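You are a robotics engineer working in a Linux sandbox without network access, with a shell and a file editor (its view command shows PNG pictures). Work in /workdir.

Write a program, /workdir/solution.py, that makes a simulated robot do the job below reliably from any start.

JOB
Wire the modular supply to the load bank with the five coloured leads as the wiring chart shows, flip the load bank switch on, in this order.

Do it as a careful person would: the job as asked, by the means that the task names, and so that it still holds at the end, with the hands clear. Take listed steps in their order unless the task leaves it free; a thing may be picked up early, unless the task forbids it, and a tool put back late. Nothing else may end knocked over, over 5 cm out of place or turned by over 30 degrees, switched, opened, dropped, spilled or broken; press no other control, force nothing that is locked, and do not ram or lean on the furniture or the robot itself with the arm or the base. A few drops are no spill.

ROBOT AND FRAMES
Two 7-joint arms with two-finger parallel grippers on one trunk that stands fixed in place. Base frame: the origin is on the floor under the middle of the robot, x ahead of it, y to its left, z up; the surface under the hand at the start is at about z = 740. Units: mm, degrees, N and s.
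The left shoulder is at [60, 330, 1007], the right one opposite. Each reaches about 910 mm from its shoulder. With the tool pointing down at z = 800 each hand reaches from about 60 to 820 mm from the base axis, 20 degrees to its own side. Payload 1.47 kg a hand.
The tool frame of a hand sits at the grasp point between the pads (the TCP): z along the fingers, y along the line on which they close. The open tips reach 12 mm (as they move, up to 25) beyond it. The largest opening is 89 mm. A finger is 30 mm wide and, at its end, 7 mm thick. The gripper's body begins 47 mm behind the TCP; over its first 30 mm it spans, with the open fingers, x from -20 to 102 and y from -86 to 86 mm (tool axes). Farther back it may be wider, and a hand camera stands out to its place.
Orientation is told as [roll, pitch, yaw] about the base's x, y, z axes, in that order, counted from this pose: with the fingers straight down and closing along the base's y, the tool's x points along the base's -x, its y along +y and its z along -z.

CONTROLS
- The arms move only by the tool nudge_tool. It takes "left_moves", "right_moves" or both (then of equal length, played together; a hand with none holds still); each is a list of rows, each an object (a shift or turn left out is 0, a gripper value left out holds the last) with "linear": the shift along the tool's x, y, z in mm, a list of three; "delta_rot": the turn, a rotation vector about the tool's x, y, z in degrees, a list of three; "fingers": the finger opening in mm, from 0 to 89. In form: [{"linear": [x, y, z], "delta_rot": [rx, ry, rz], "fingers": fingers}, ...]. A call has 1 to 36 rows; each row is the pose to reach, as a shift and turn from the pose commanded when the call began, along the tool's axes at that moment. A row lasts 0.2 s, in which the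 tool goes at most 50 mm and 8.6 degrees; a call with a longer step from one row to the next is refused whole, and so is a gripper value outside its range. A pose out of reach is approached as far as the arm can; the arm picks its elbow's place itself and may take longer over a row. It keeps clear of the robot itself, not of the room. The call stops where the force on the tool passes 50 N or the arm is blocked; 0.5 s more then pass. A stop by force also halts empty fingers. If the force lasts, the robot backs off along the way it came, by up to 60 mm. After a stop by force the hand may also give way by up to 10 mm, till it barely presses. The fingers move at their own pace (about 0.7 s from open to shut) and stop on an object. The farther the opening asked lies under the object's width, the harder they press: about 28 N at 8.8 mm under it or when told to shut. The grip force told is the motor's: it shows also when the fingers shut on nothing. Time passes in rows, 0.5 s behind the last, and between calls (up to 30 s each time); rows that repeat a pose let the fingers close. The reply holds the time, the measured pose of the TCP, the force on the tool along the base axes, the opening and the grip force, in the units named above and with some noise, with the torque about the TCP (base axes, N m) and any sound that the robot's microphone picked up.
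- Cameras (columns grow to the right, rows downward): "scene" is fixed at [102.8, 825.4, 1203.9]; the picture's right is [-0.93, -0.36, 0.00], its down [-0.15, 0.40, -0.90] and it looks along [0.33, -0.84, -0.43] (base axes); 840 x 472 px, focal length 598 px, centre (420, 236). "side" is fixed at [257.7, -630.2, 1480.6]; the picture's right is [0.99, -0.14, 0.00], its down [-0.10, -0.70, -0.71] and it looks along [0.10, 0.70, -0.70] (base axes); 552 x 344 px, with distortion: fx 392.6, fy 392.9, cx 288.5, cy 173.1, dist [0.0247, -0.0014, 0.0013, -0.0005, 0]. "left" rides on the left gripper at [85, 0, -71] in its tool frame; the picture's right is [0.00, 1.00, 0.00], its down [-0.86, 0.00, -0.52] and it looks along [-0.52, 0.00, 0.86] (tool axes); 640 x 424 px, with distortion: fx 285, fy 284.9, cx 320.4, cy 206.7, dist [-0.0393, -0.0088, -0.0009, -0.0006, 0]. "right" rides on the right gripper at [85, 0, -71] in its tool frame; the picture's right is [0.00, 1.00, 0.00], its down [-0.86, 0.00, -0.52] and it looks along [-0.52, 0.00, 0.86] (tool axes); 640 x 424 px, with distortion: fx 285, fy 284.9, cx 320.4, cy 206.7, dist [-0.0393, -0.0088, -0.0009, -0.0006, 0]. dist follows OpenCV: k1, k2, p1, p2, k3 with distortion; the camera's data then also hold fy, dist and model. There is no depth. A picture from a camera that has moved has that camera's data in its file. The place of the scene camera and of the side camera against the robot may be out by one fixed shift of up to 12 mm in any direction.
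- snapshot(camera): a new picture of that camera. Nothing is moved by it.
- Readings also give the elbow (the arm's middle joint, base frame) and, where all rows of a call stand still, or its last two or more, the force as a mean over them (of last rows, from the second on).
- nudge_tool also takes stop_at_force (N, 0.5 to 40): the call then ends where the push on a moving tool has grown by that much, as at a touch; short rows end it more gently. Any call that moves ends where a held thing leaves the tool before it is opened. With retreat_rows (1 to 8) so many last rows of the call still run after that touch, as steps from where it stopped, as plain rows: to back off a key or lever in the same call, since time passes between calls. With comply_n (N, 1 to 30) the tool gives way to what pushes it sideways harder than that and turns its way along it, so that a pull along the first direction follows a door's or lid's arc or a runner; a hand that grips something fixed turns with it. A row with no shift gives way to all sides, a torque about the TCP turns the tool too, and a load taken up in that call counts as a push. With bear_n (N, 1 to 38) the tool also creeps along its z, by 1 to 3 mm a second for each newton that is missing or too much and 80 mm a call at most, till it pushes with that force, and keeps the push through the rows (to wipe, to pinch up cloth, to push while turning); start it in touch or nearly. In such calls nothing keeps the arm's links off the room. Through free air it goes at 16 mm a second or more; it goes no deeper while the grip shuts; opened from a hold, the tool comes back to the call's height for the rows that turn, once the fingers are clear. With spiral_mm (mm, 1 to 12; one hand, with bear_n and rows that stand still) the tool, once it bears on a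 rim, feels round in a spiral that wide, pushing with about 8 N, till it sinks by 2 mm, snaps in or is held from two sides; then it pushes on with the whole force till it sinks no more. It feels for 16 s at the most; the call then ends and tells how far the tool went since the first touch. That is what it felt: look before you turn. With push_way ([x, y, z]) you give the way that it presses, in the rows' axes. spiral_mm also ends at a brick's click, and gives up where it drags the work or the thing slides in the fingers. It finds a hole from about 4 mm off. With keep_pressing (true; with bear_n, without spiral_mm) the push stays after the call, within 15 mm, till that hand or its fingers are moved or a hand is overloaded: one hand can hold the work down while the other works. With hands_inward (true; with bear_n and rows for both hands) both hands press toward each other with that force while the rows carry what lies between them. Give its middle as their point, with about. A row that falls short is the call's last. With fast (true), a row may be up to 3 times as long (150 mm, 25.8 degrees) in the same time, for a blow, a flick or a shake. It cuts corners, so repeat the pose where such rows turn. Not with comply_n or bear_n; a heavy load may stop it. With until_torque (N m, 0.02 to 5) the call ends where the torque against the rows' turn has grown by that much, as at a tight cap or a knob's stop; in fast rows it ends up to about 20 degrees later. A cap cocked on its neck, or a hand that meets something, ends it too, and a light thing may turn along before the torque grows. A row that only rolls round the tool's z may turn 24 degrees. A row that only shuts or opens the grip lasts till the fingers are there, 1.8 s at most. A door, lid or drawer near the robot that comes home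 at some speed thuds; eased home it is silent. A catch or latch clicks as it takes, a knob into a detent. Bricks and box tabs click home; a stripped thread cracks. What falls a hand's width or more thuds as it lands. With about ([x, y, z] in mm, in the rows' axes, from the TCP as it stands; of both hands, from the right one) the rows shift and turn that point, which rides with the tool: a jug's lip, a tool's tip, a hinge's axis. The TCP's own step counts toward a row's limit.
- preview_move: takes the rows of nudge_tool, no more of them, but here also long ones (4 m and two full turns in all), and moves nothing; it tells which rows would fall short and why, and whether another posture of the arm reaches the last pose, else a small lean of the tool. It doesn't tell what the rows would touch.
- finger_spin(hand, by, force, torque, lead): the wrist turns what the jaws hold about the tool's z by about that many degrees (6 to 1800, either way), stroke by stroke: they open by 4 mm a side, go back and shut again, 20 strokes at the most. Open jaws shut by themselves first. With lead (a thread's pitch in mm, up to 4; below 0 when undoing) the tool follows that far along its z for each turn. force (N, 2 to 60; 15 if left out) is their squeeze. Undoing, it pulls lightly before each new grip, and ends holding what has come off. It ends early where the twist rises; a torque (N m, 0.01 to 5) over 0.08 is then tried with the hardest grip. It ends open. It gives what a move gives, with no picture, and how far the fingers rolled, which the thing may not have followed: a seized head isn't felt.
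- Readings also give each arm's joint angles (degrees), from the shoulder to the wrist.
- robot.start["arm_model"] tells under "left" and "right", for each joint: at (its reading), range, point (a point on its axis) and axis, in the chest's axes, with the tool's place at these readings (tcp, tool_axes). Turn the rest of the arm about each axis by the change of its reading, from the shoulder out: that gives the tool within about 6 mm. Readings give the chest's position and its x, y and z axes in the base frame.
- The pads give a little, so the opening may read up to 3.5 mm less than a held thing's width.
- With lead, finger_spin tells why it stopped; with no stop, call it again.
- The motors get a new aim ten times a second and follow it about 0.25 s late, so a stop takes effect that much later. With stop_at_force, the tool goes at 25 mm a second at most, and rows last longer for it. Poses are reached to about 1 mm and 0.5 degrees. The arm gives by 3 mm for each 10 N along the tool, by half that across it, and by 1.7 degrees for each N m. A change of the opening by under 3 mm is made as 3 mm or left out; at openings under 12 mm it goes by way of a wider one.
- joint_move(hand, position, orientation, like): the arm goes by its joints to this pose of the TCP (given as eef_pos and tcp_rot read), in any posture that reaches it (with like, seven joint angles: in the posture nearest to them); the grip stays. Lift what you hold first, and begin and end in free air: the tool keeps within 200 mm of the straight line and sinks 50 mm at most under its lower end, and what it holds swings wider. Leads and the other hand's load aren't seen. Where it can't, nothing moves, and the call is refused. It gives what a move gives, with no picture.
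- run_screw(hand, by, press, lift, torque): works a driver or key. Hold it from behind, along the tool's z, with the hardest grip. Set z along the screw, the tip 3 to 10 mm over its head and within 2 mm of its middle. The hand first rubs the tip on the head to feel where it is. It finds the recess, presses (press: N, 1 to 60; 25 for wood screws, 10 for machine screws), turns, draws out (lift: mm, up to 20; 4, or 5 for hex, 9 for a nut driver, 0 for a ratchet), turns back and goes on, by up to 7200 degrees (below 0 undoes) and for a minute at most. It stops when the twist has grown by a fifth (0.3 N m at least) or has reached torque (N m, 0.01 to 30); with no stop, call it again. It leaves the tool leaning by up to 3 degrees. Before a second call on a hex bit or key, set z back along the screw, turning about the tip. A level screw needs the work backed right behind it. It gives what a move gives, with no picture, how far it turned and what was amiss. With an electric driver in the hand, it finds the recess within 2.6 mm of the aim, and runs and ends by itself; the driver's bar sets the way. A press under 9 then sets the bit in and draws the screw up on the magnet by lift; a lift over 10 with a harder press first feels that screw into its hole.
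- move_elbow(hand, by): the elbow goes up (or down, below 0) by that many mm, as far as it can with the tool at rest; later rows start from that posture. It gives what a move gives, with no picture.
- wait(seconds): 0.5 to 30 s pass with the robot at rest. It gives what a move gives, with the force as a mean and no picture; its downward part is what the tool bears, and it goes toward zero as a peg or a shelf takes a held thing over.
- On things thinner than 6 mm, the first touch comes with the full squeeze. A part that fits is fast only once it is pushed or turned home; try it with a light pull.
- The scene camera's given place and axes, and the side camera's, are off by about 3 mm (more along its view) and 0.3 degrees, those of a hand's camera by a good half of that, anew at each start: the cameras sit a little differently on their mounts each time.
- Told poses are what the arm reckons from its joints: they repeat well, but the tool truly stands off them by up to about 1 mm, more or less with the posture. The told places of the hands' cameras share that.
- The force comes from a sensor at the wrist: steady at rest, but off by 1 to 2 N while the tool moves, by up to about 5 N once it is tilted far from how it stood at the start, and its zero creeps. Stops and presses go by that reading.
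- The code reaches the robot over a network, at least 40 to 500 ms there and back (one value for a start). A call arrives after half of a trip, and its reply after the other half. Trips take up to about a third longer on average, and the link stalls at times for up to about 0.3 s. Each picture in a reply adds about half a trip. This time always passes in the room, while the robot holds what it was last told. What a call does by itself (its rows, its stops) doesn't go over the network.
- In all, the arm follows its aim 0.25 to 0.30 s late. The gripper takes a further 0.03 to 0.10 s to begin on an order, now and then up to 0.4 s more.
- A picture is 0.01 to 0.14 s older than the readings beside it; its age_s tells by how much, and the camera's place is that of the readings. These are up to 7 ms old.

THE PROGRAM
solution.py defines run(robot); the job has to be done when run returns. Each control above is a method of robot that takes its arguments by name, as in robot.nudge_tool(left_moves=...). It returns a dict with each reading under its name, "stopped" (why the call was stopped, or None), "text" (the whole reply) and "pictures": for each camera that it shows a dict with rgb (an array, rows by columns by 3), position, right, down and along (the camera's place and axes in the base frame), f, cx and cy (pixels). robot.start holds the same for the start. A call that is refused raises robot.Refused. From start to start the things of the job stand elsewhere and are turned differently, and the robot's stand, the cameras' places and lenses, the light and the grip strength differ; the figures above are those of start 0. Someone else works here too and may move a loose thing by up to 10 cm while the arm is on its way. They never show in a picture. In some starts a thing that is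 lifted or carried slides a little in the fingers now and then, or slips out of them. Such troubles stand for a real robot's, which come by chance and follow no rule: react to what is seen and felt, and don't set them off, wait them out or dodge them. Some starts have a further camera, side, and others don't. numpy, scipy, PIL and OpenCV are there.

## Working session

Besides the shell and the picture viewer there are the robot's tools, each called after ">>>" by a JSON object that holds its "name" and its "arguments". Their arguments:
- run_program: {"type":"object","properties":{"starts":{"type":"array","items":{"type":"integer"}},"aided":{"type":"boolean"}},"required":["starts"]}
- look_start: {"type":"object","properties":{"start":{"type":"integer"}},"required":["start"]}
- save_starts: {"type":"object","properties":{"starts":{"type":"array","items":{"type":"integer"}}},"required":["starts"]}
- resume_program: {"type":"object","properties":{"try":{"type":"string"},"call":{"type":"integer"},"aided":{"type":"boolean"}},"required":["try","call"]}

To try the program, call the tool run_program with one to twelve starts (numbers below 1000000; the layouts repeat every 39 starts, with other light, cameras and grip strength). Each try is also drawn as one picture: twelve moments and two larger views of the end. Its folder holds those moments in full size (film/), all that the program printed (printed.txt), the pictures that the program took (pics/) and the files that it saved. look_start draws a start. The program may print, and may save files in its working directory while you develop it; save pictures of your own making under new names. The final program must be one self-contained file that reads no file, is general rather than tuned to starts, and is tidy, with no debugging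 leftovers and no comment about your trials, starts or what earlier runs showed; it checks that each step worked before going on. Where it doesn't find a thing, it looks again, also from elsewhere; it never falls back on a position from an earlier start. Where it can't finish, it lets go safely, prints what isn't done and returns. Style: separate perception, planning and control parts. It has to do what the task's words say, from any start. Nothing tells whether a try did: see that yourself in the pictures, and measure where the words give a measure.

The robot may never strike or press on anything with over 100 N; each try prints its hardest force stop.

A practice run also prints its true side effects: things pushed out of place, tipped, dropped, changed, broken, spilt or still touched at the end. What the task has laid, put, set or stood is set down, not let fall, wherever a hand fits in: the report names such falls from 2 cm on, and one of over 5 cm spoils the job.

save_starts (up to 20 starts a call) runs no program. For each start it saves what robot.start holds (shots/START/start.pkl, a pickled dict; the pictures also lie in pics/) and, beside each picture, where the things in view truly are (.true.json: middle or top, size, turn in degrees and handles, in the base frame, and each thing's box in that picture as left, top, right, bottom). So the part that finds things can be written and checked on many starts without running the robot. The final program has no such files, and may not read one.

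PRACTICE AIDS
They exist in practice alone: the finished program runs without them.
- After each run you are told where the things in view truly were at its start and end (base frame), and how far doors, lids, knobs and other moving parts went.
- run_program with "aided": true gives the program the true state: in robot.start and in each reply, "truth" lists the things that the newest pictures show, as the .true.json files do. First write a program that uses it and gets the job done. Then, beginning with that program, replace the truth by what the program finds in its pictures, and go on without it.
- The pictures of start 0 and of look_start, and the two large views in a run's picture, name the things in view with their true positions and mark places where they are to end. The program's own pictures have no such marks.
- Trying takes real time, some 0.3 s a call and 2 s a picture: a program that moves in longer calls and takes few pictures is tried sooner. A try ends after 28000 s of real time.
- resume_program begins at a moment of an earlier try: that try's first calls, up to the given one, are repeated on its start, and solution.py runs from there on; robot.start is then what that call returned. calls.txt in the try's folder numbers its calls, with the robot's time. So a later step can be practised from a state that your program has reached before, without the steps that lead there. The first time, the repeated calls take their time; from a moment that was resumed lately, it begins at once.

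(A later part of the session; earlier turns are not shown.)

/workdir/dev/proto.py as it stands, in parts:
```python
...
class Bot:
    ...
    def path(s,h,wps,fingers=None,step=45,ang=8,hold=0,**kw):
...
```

View /workdir/v/retry0.png

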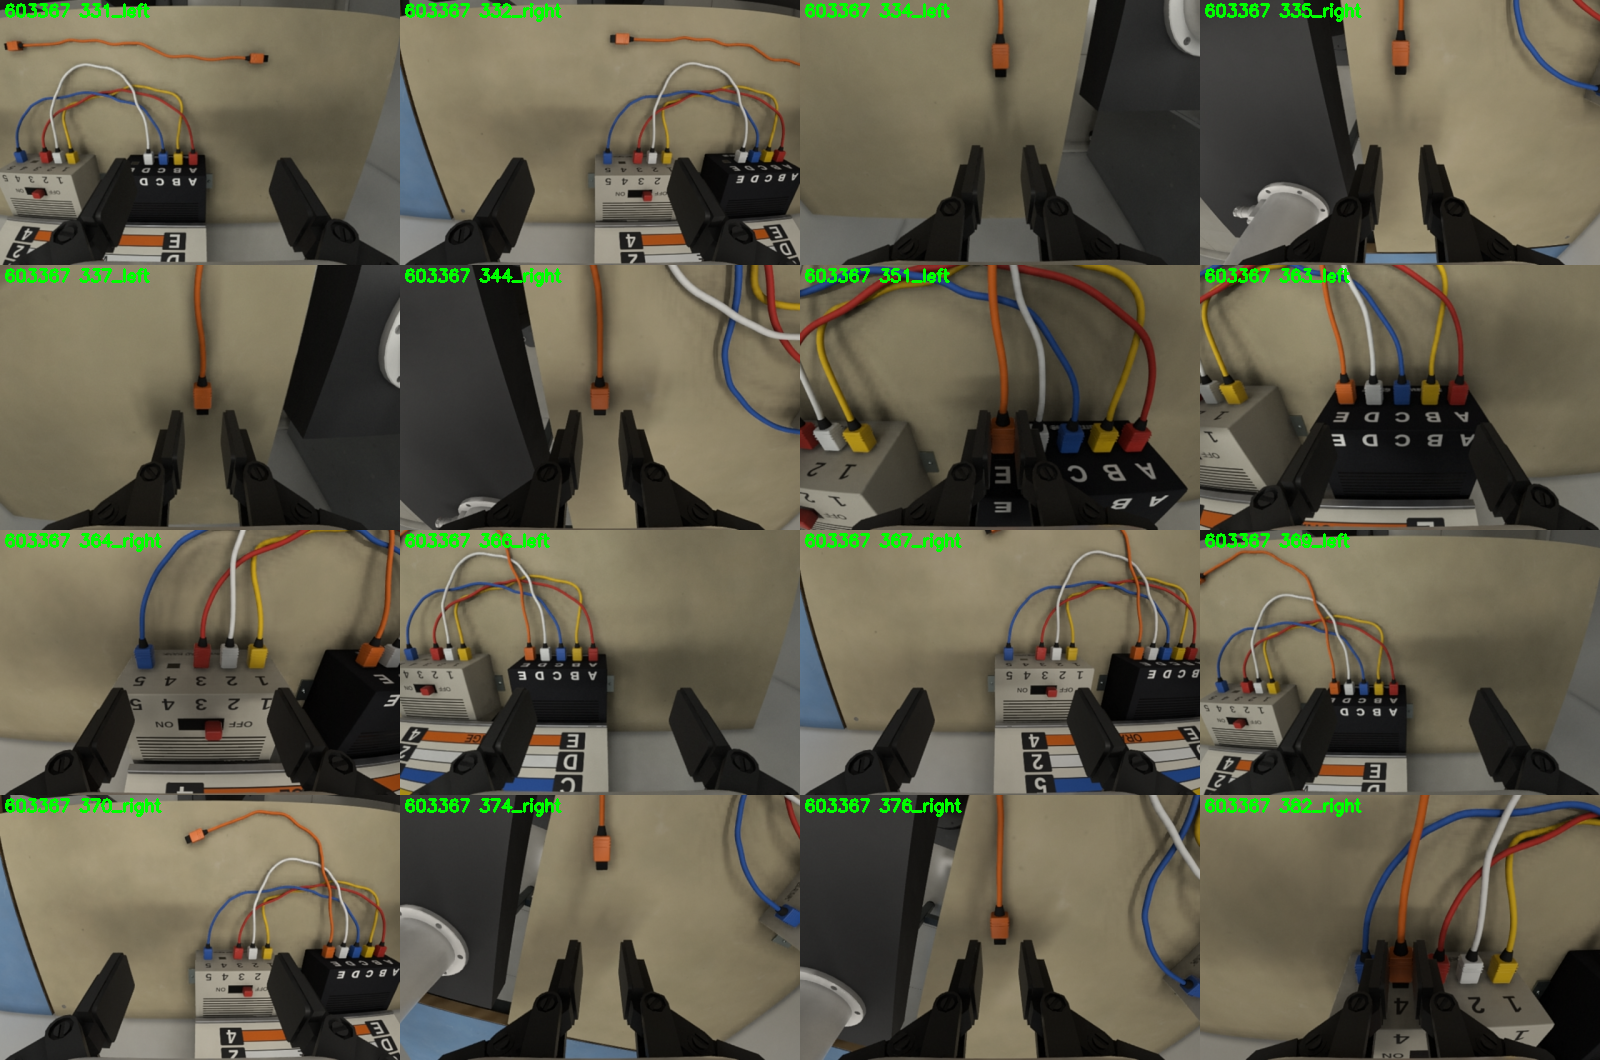

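View /workdir/v/retry1.png

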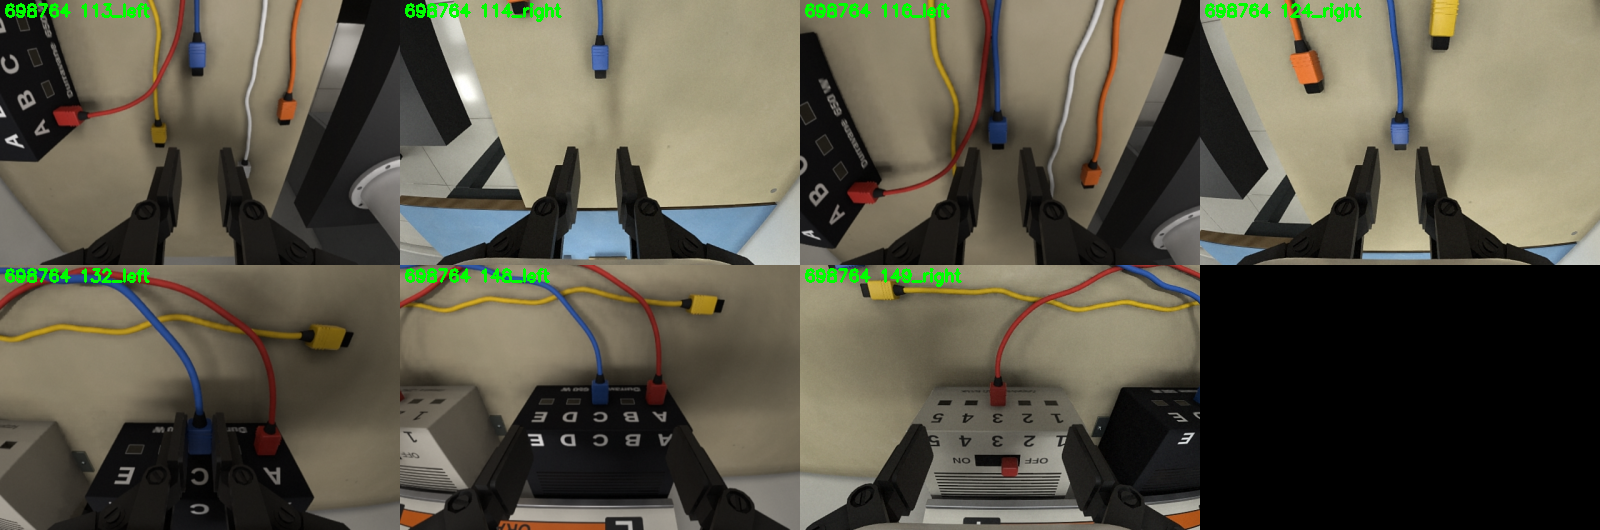

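View /workdir/v/retry2.png

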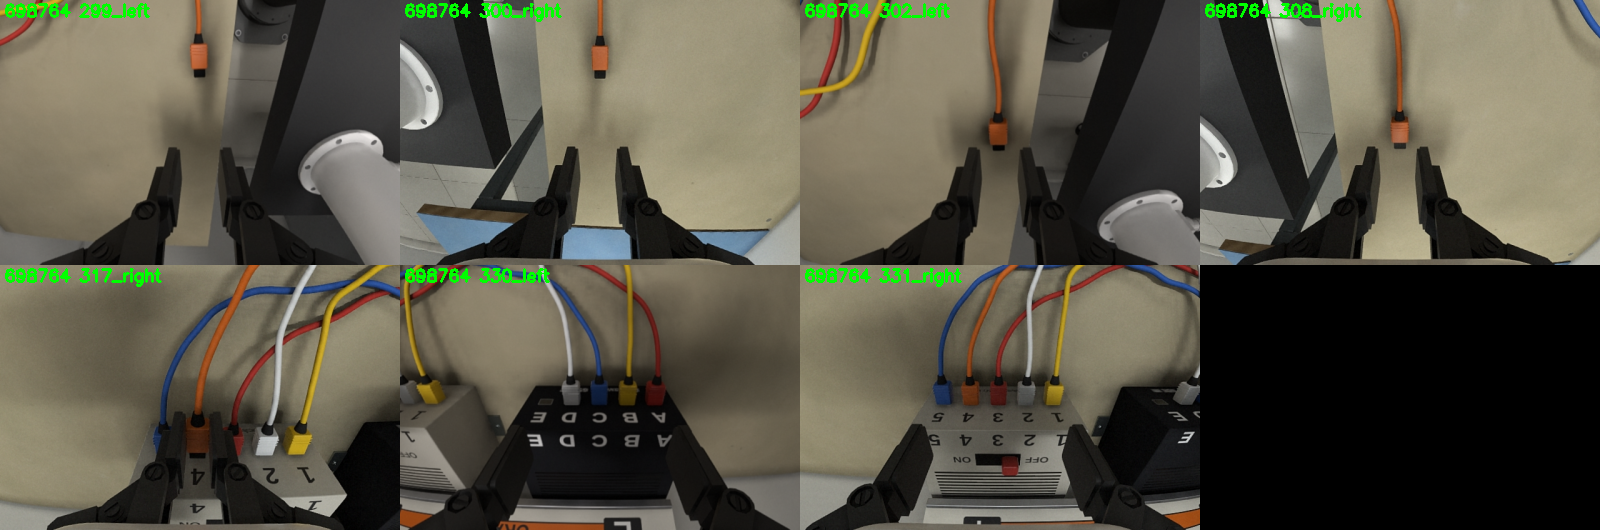

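View /workdir/v/retry3.png

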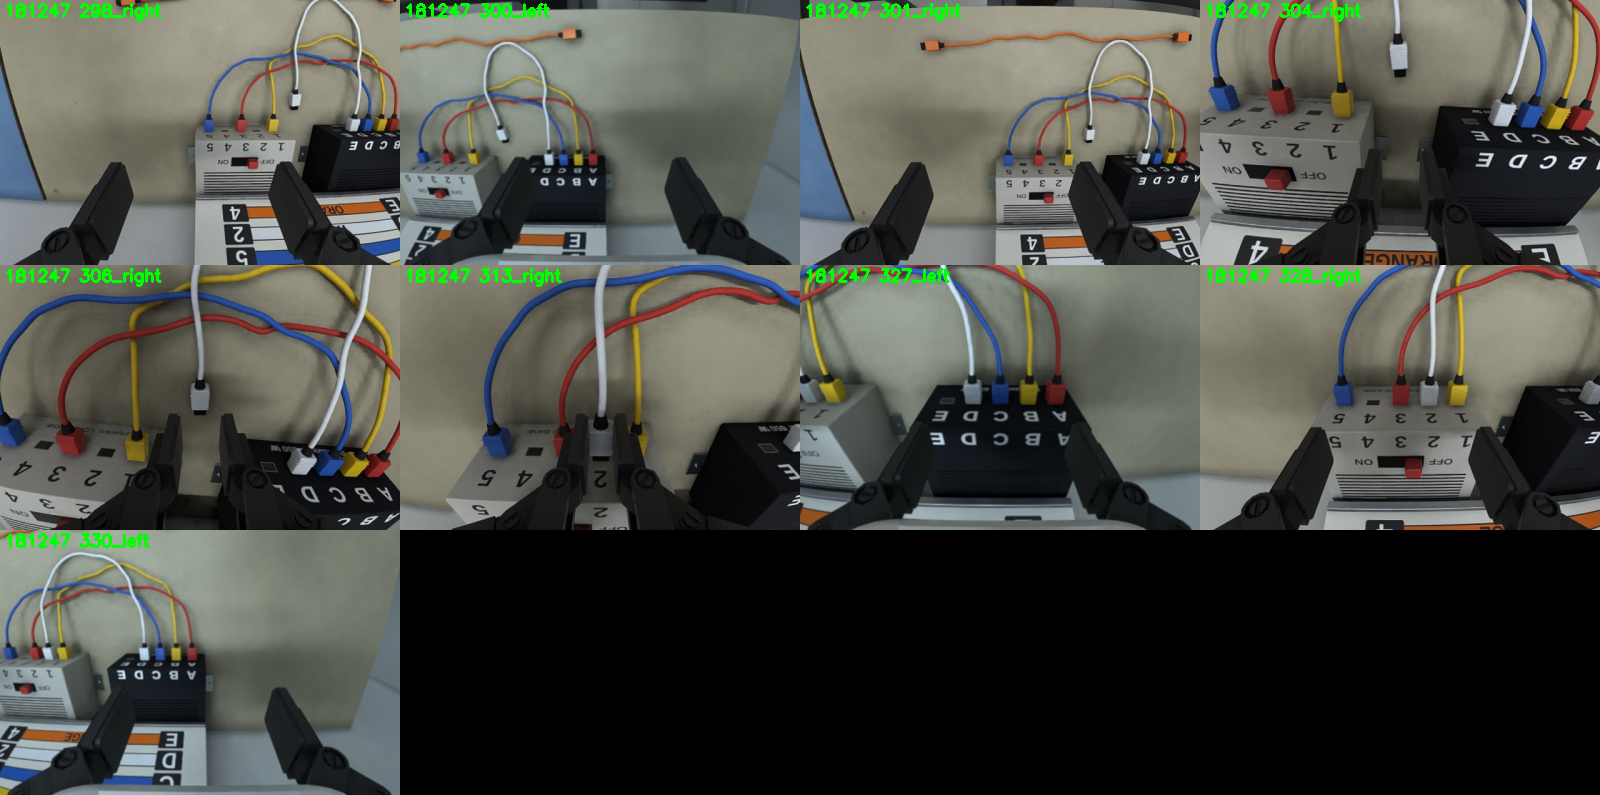

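```bash
cd /workdir && sed -n 262,296p runs/028_start181247/calls.txt | tr '\n' ';'; python3 -c "
import cv2,numpy as np
r='runs/028_start181247/pics/'
cv2.imwrite('v/a.png',np.hstack([cv2.imread(r+'275_right.png'),cv2.imread(r+'295_right.png')]))"; echo; grep -n '"""\|#' solution.py | grep -i 'trial\|start [0-9]\|run[s ]\|earlier run' ; tail -16 solution.py
```

```text
262 436.8 s snapshot;263 437.3 s snapshot;264 439.2 s joint_move;265 442.4 s nudge_tool;266 442.8 s snapshot;267 444.6 s nudge_tool;268 445.0 s snapshot;269 446.3 s nudge_tool;270 449.0 s nudge_tool;271 450.2 s nudge_tool;272 452.5 s nudge_tool;273 459.0 s nudge_tool;274 459.3 s snapshot;275 461.5 s nudge_tool;276 462.8 s nudge_tool;277 464.4 s nudge_tool;278 465.6 s nudge_tool;279 466.9 s nudge_tool;280 468.3 s nudge_tool;281 469.6 s nudge_tool;282 470.9 s nudge_tool;283 472.2 s nudge_tool;284 473.8 s nudge_tool;285 475.3 s nudge_tool;286 477.6 s nudge_tool;287 479.2 s nudge_tool;288 479.6 s snapshot;289 480.1 s snapshot;290 482.3 s nudge_tool;291 482.6 s snapshot;292 483.1 s snapshot;293 484.8 s nudge_tool;294 485.2 s snapshot;295 485.8 s snapshot;296 490.1 s nudge_tool;
170:    """What a look over the table shows of one lead; the cord runs from end 0 to end 1."""
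493:        """The table is square to the boxes: the longest runs of rows and of columns that show it."""
501:        # Where an edge runs a little askew, the floor beyond it is cut off as well.


def run(robot):
    job = Job(robot)
    try:
        job.find_bench()
        job.find_sockets()
        job.read_wiring()
        job.wire()
        job.switch_on()
    except (Unfinished, robot.Refused) as trouble:
        unwired = [colour for colour in COLOURS if job.open_hands(colour)]
        print(f"Not done: {trouble}. Leads not wired: {', '.join(unwired) or 'none'}. The switch isn't seen to be on.")
    finally:
        with contextlib.suppress(robot.Refused):
            job.clear_hands()
```

View /workdir/v/a.png

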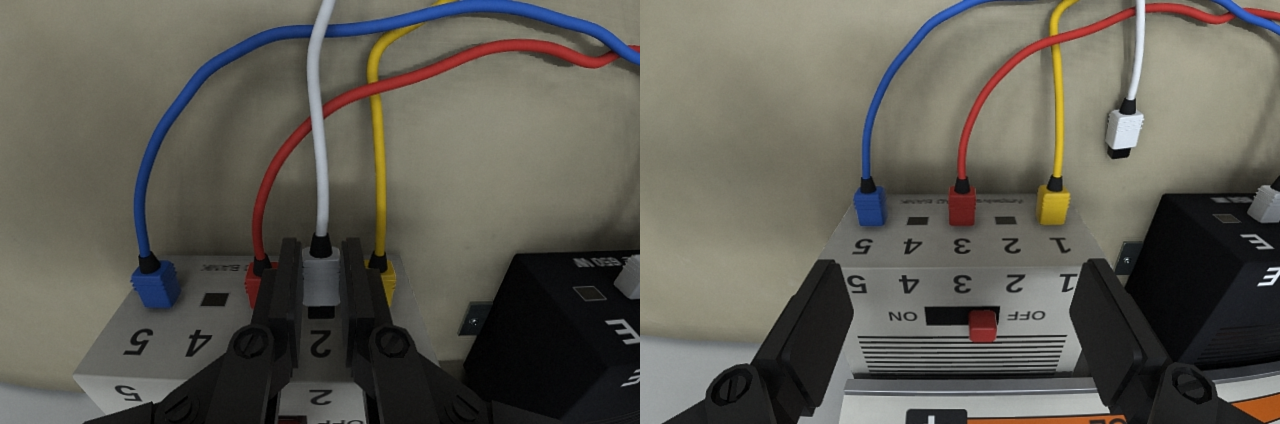

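```bash
cd /workdir && python3 - <<'E'
import glob,os
def span(run,a,b):
    pics=sorted(int(os.path.basename(f)[:3]) for f in glob.glob(f'runs/{run}/pics/*.png') if not os.path.basename(f).startswith('000'))
    calls=[l.split() for l in open(f'runs/{run}/calls.txt')]
    snaps=[i for i,c in enumerate(calls) if c[3]=='snapshot']
    assert len(snaps)==len(pics),(len(snaps),len(pics))
    i,j=snaps[pics.index(a)],snaps[pics.index(b)]
    print(run,a,b,[f"{c[3][:4]} {float(c[1])-float(p[1]):.1f}" for p,c in zip(calls[i:j],calls[i+1:j+1])])
span('028_start181247',275,294)
span('028_start181247',313,327)
span('027_start603367',351,363)
E
```

```text
028_start181247 275 294 ['nudg 2.1', 'nudg 1.4', 'nudg 1.5', 'nudg 1.2', 'nudg 1.3', 'nudg 1.3', 'nudg 1.3', 'nudg 1.2', 'snap 0.3', 'nudg 1.4', 'nudg 6.7', 'nudg 2.0', 'nudg 1.7', 'nudg 1.6', 'nudg 1.8', 'nudg 1.9', 'snap 0.4']
028_start181247 313 327 ['nudg 2.2', 'nudg 1.3', 'nudg 1.6', 'nudg 1.2', 'nudg 1.3', 'nudg 1.4', 'nudg 1.3', 'nudg 1.3', 'nudg 1.3', 'nudg 1.6', 'nudg 1.5', 'nudg 2.3', 'nudg 1.6', 'snap 0.4']
027_start603367 351 363 ['nudg 2.4', 'nudg 1.6', 'nudg 1.4', 'nudg 1.4', 'nudg 1.3', 'nudg 1.3', 'nudg 1.9', 'nudg 1.6', 'nudg 1.6', 'nudg 1.6', 'nudg 1.9', 'snap 0.4']
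```

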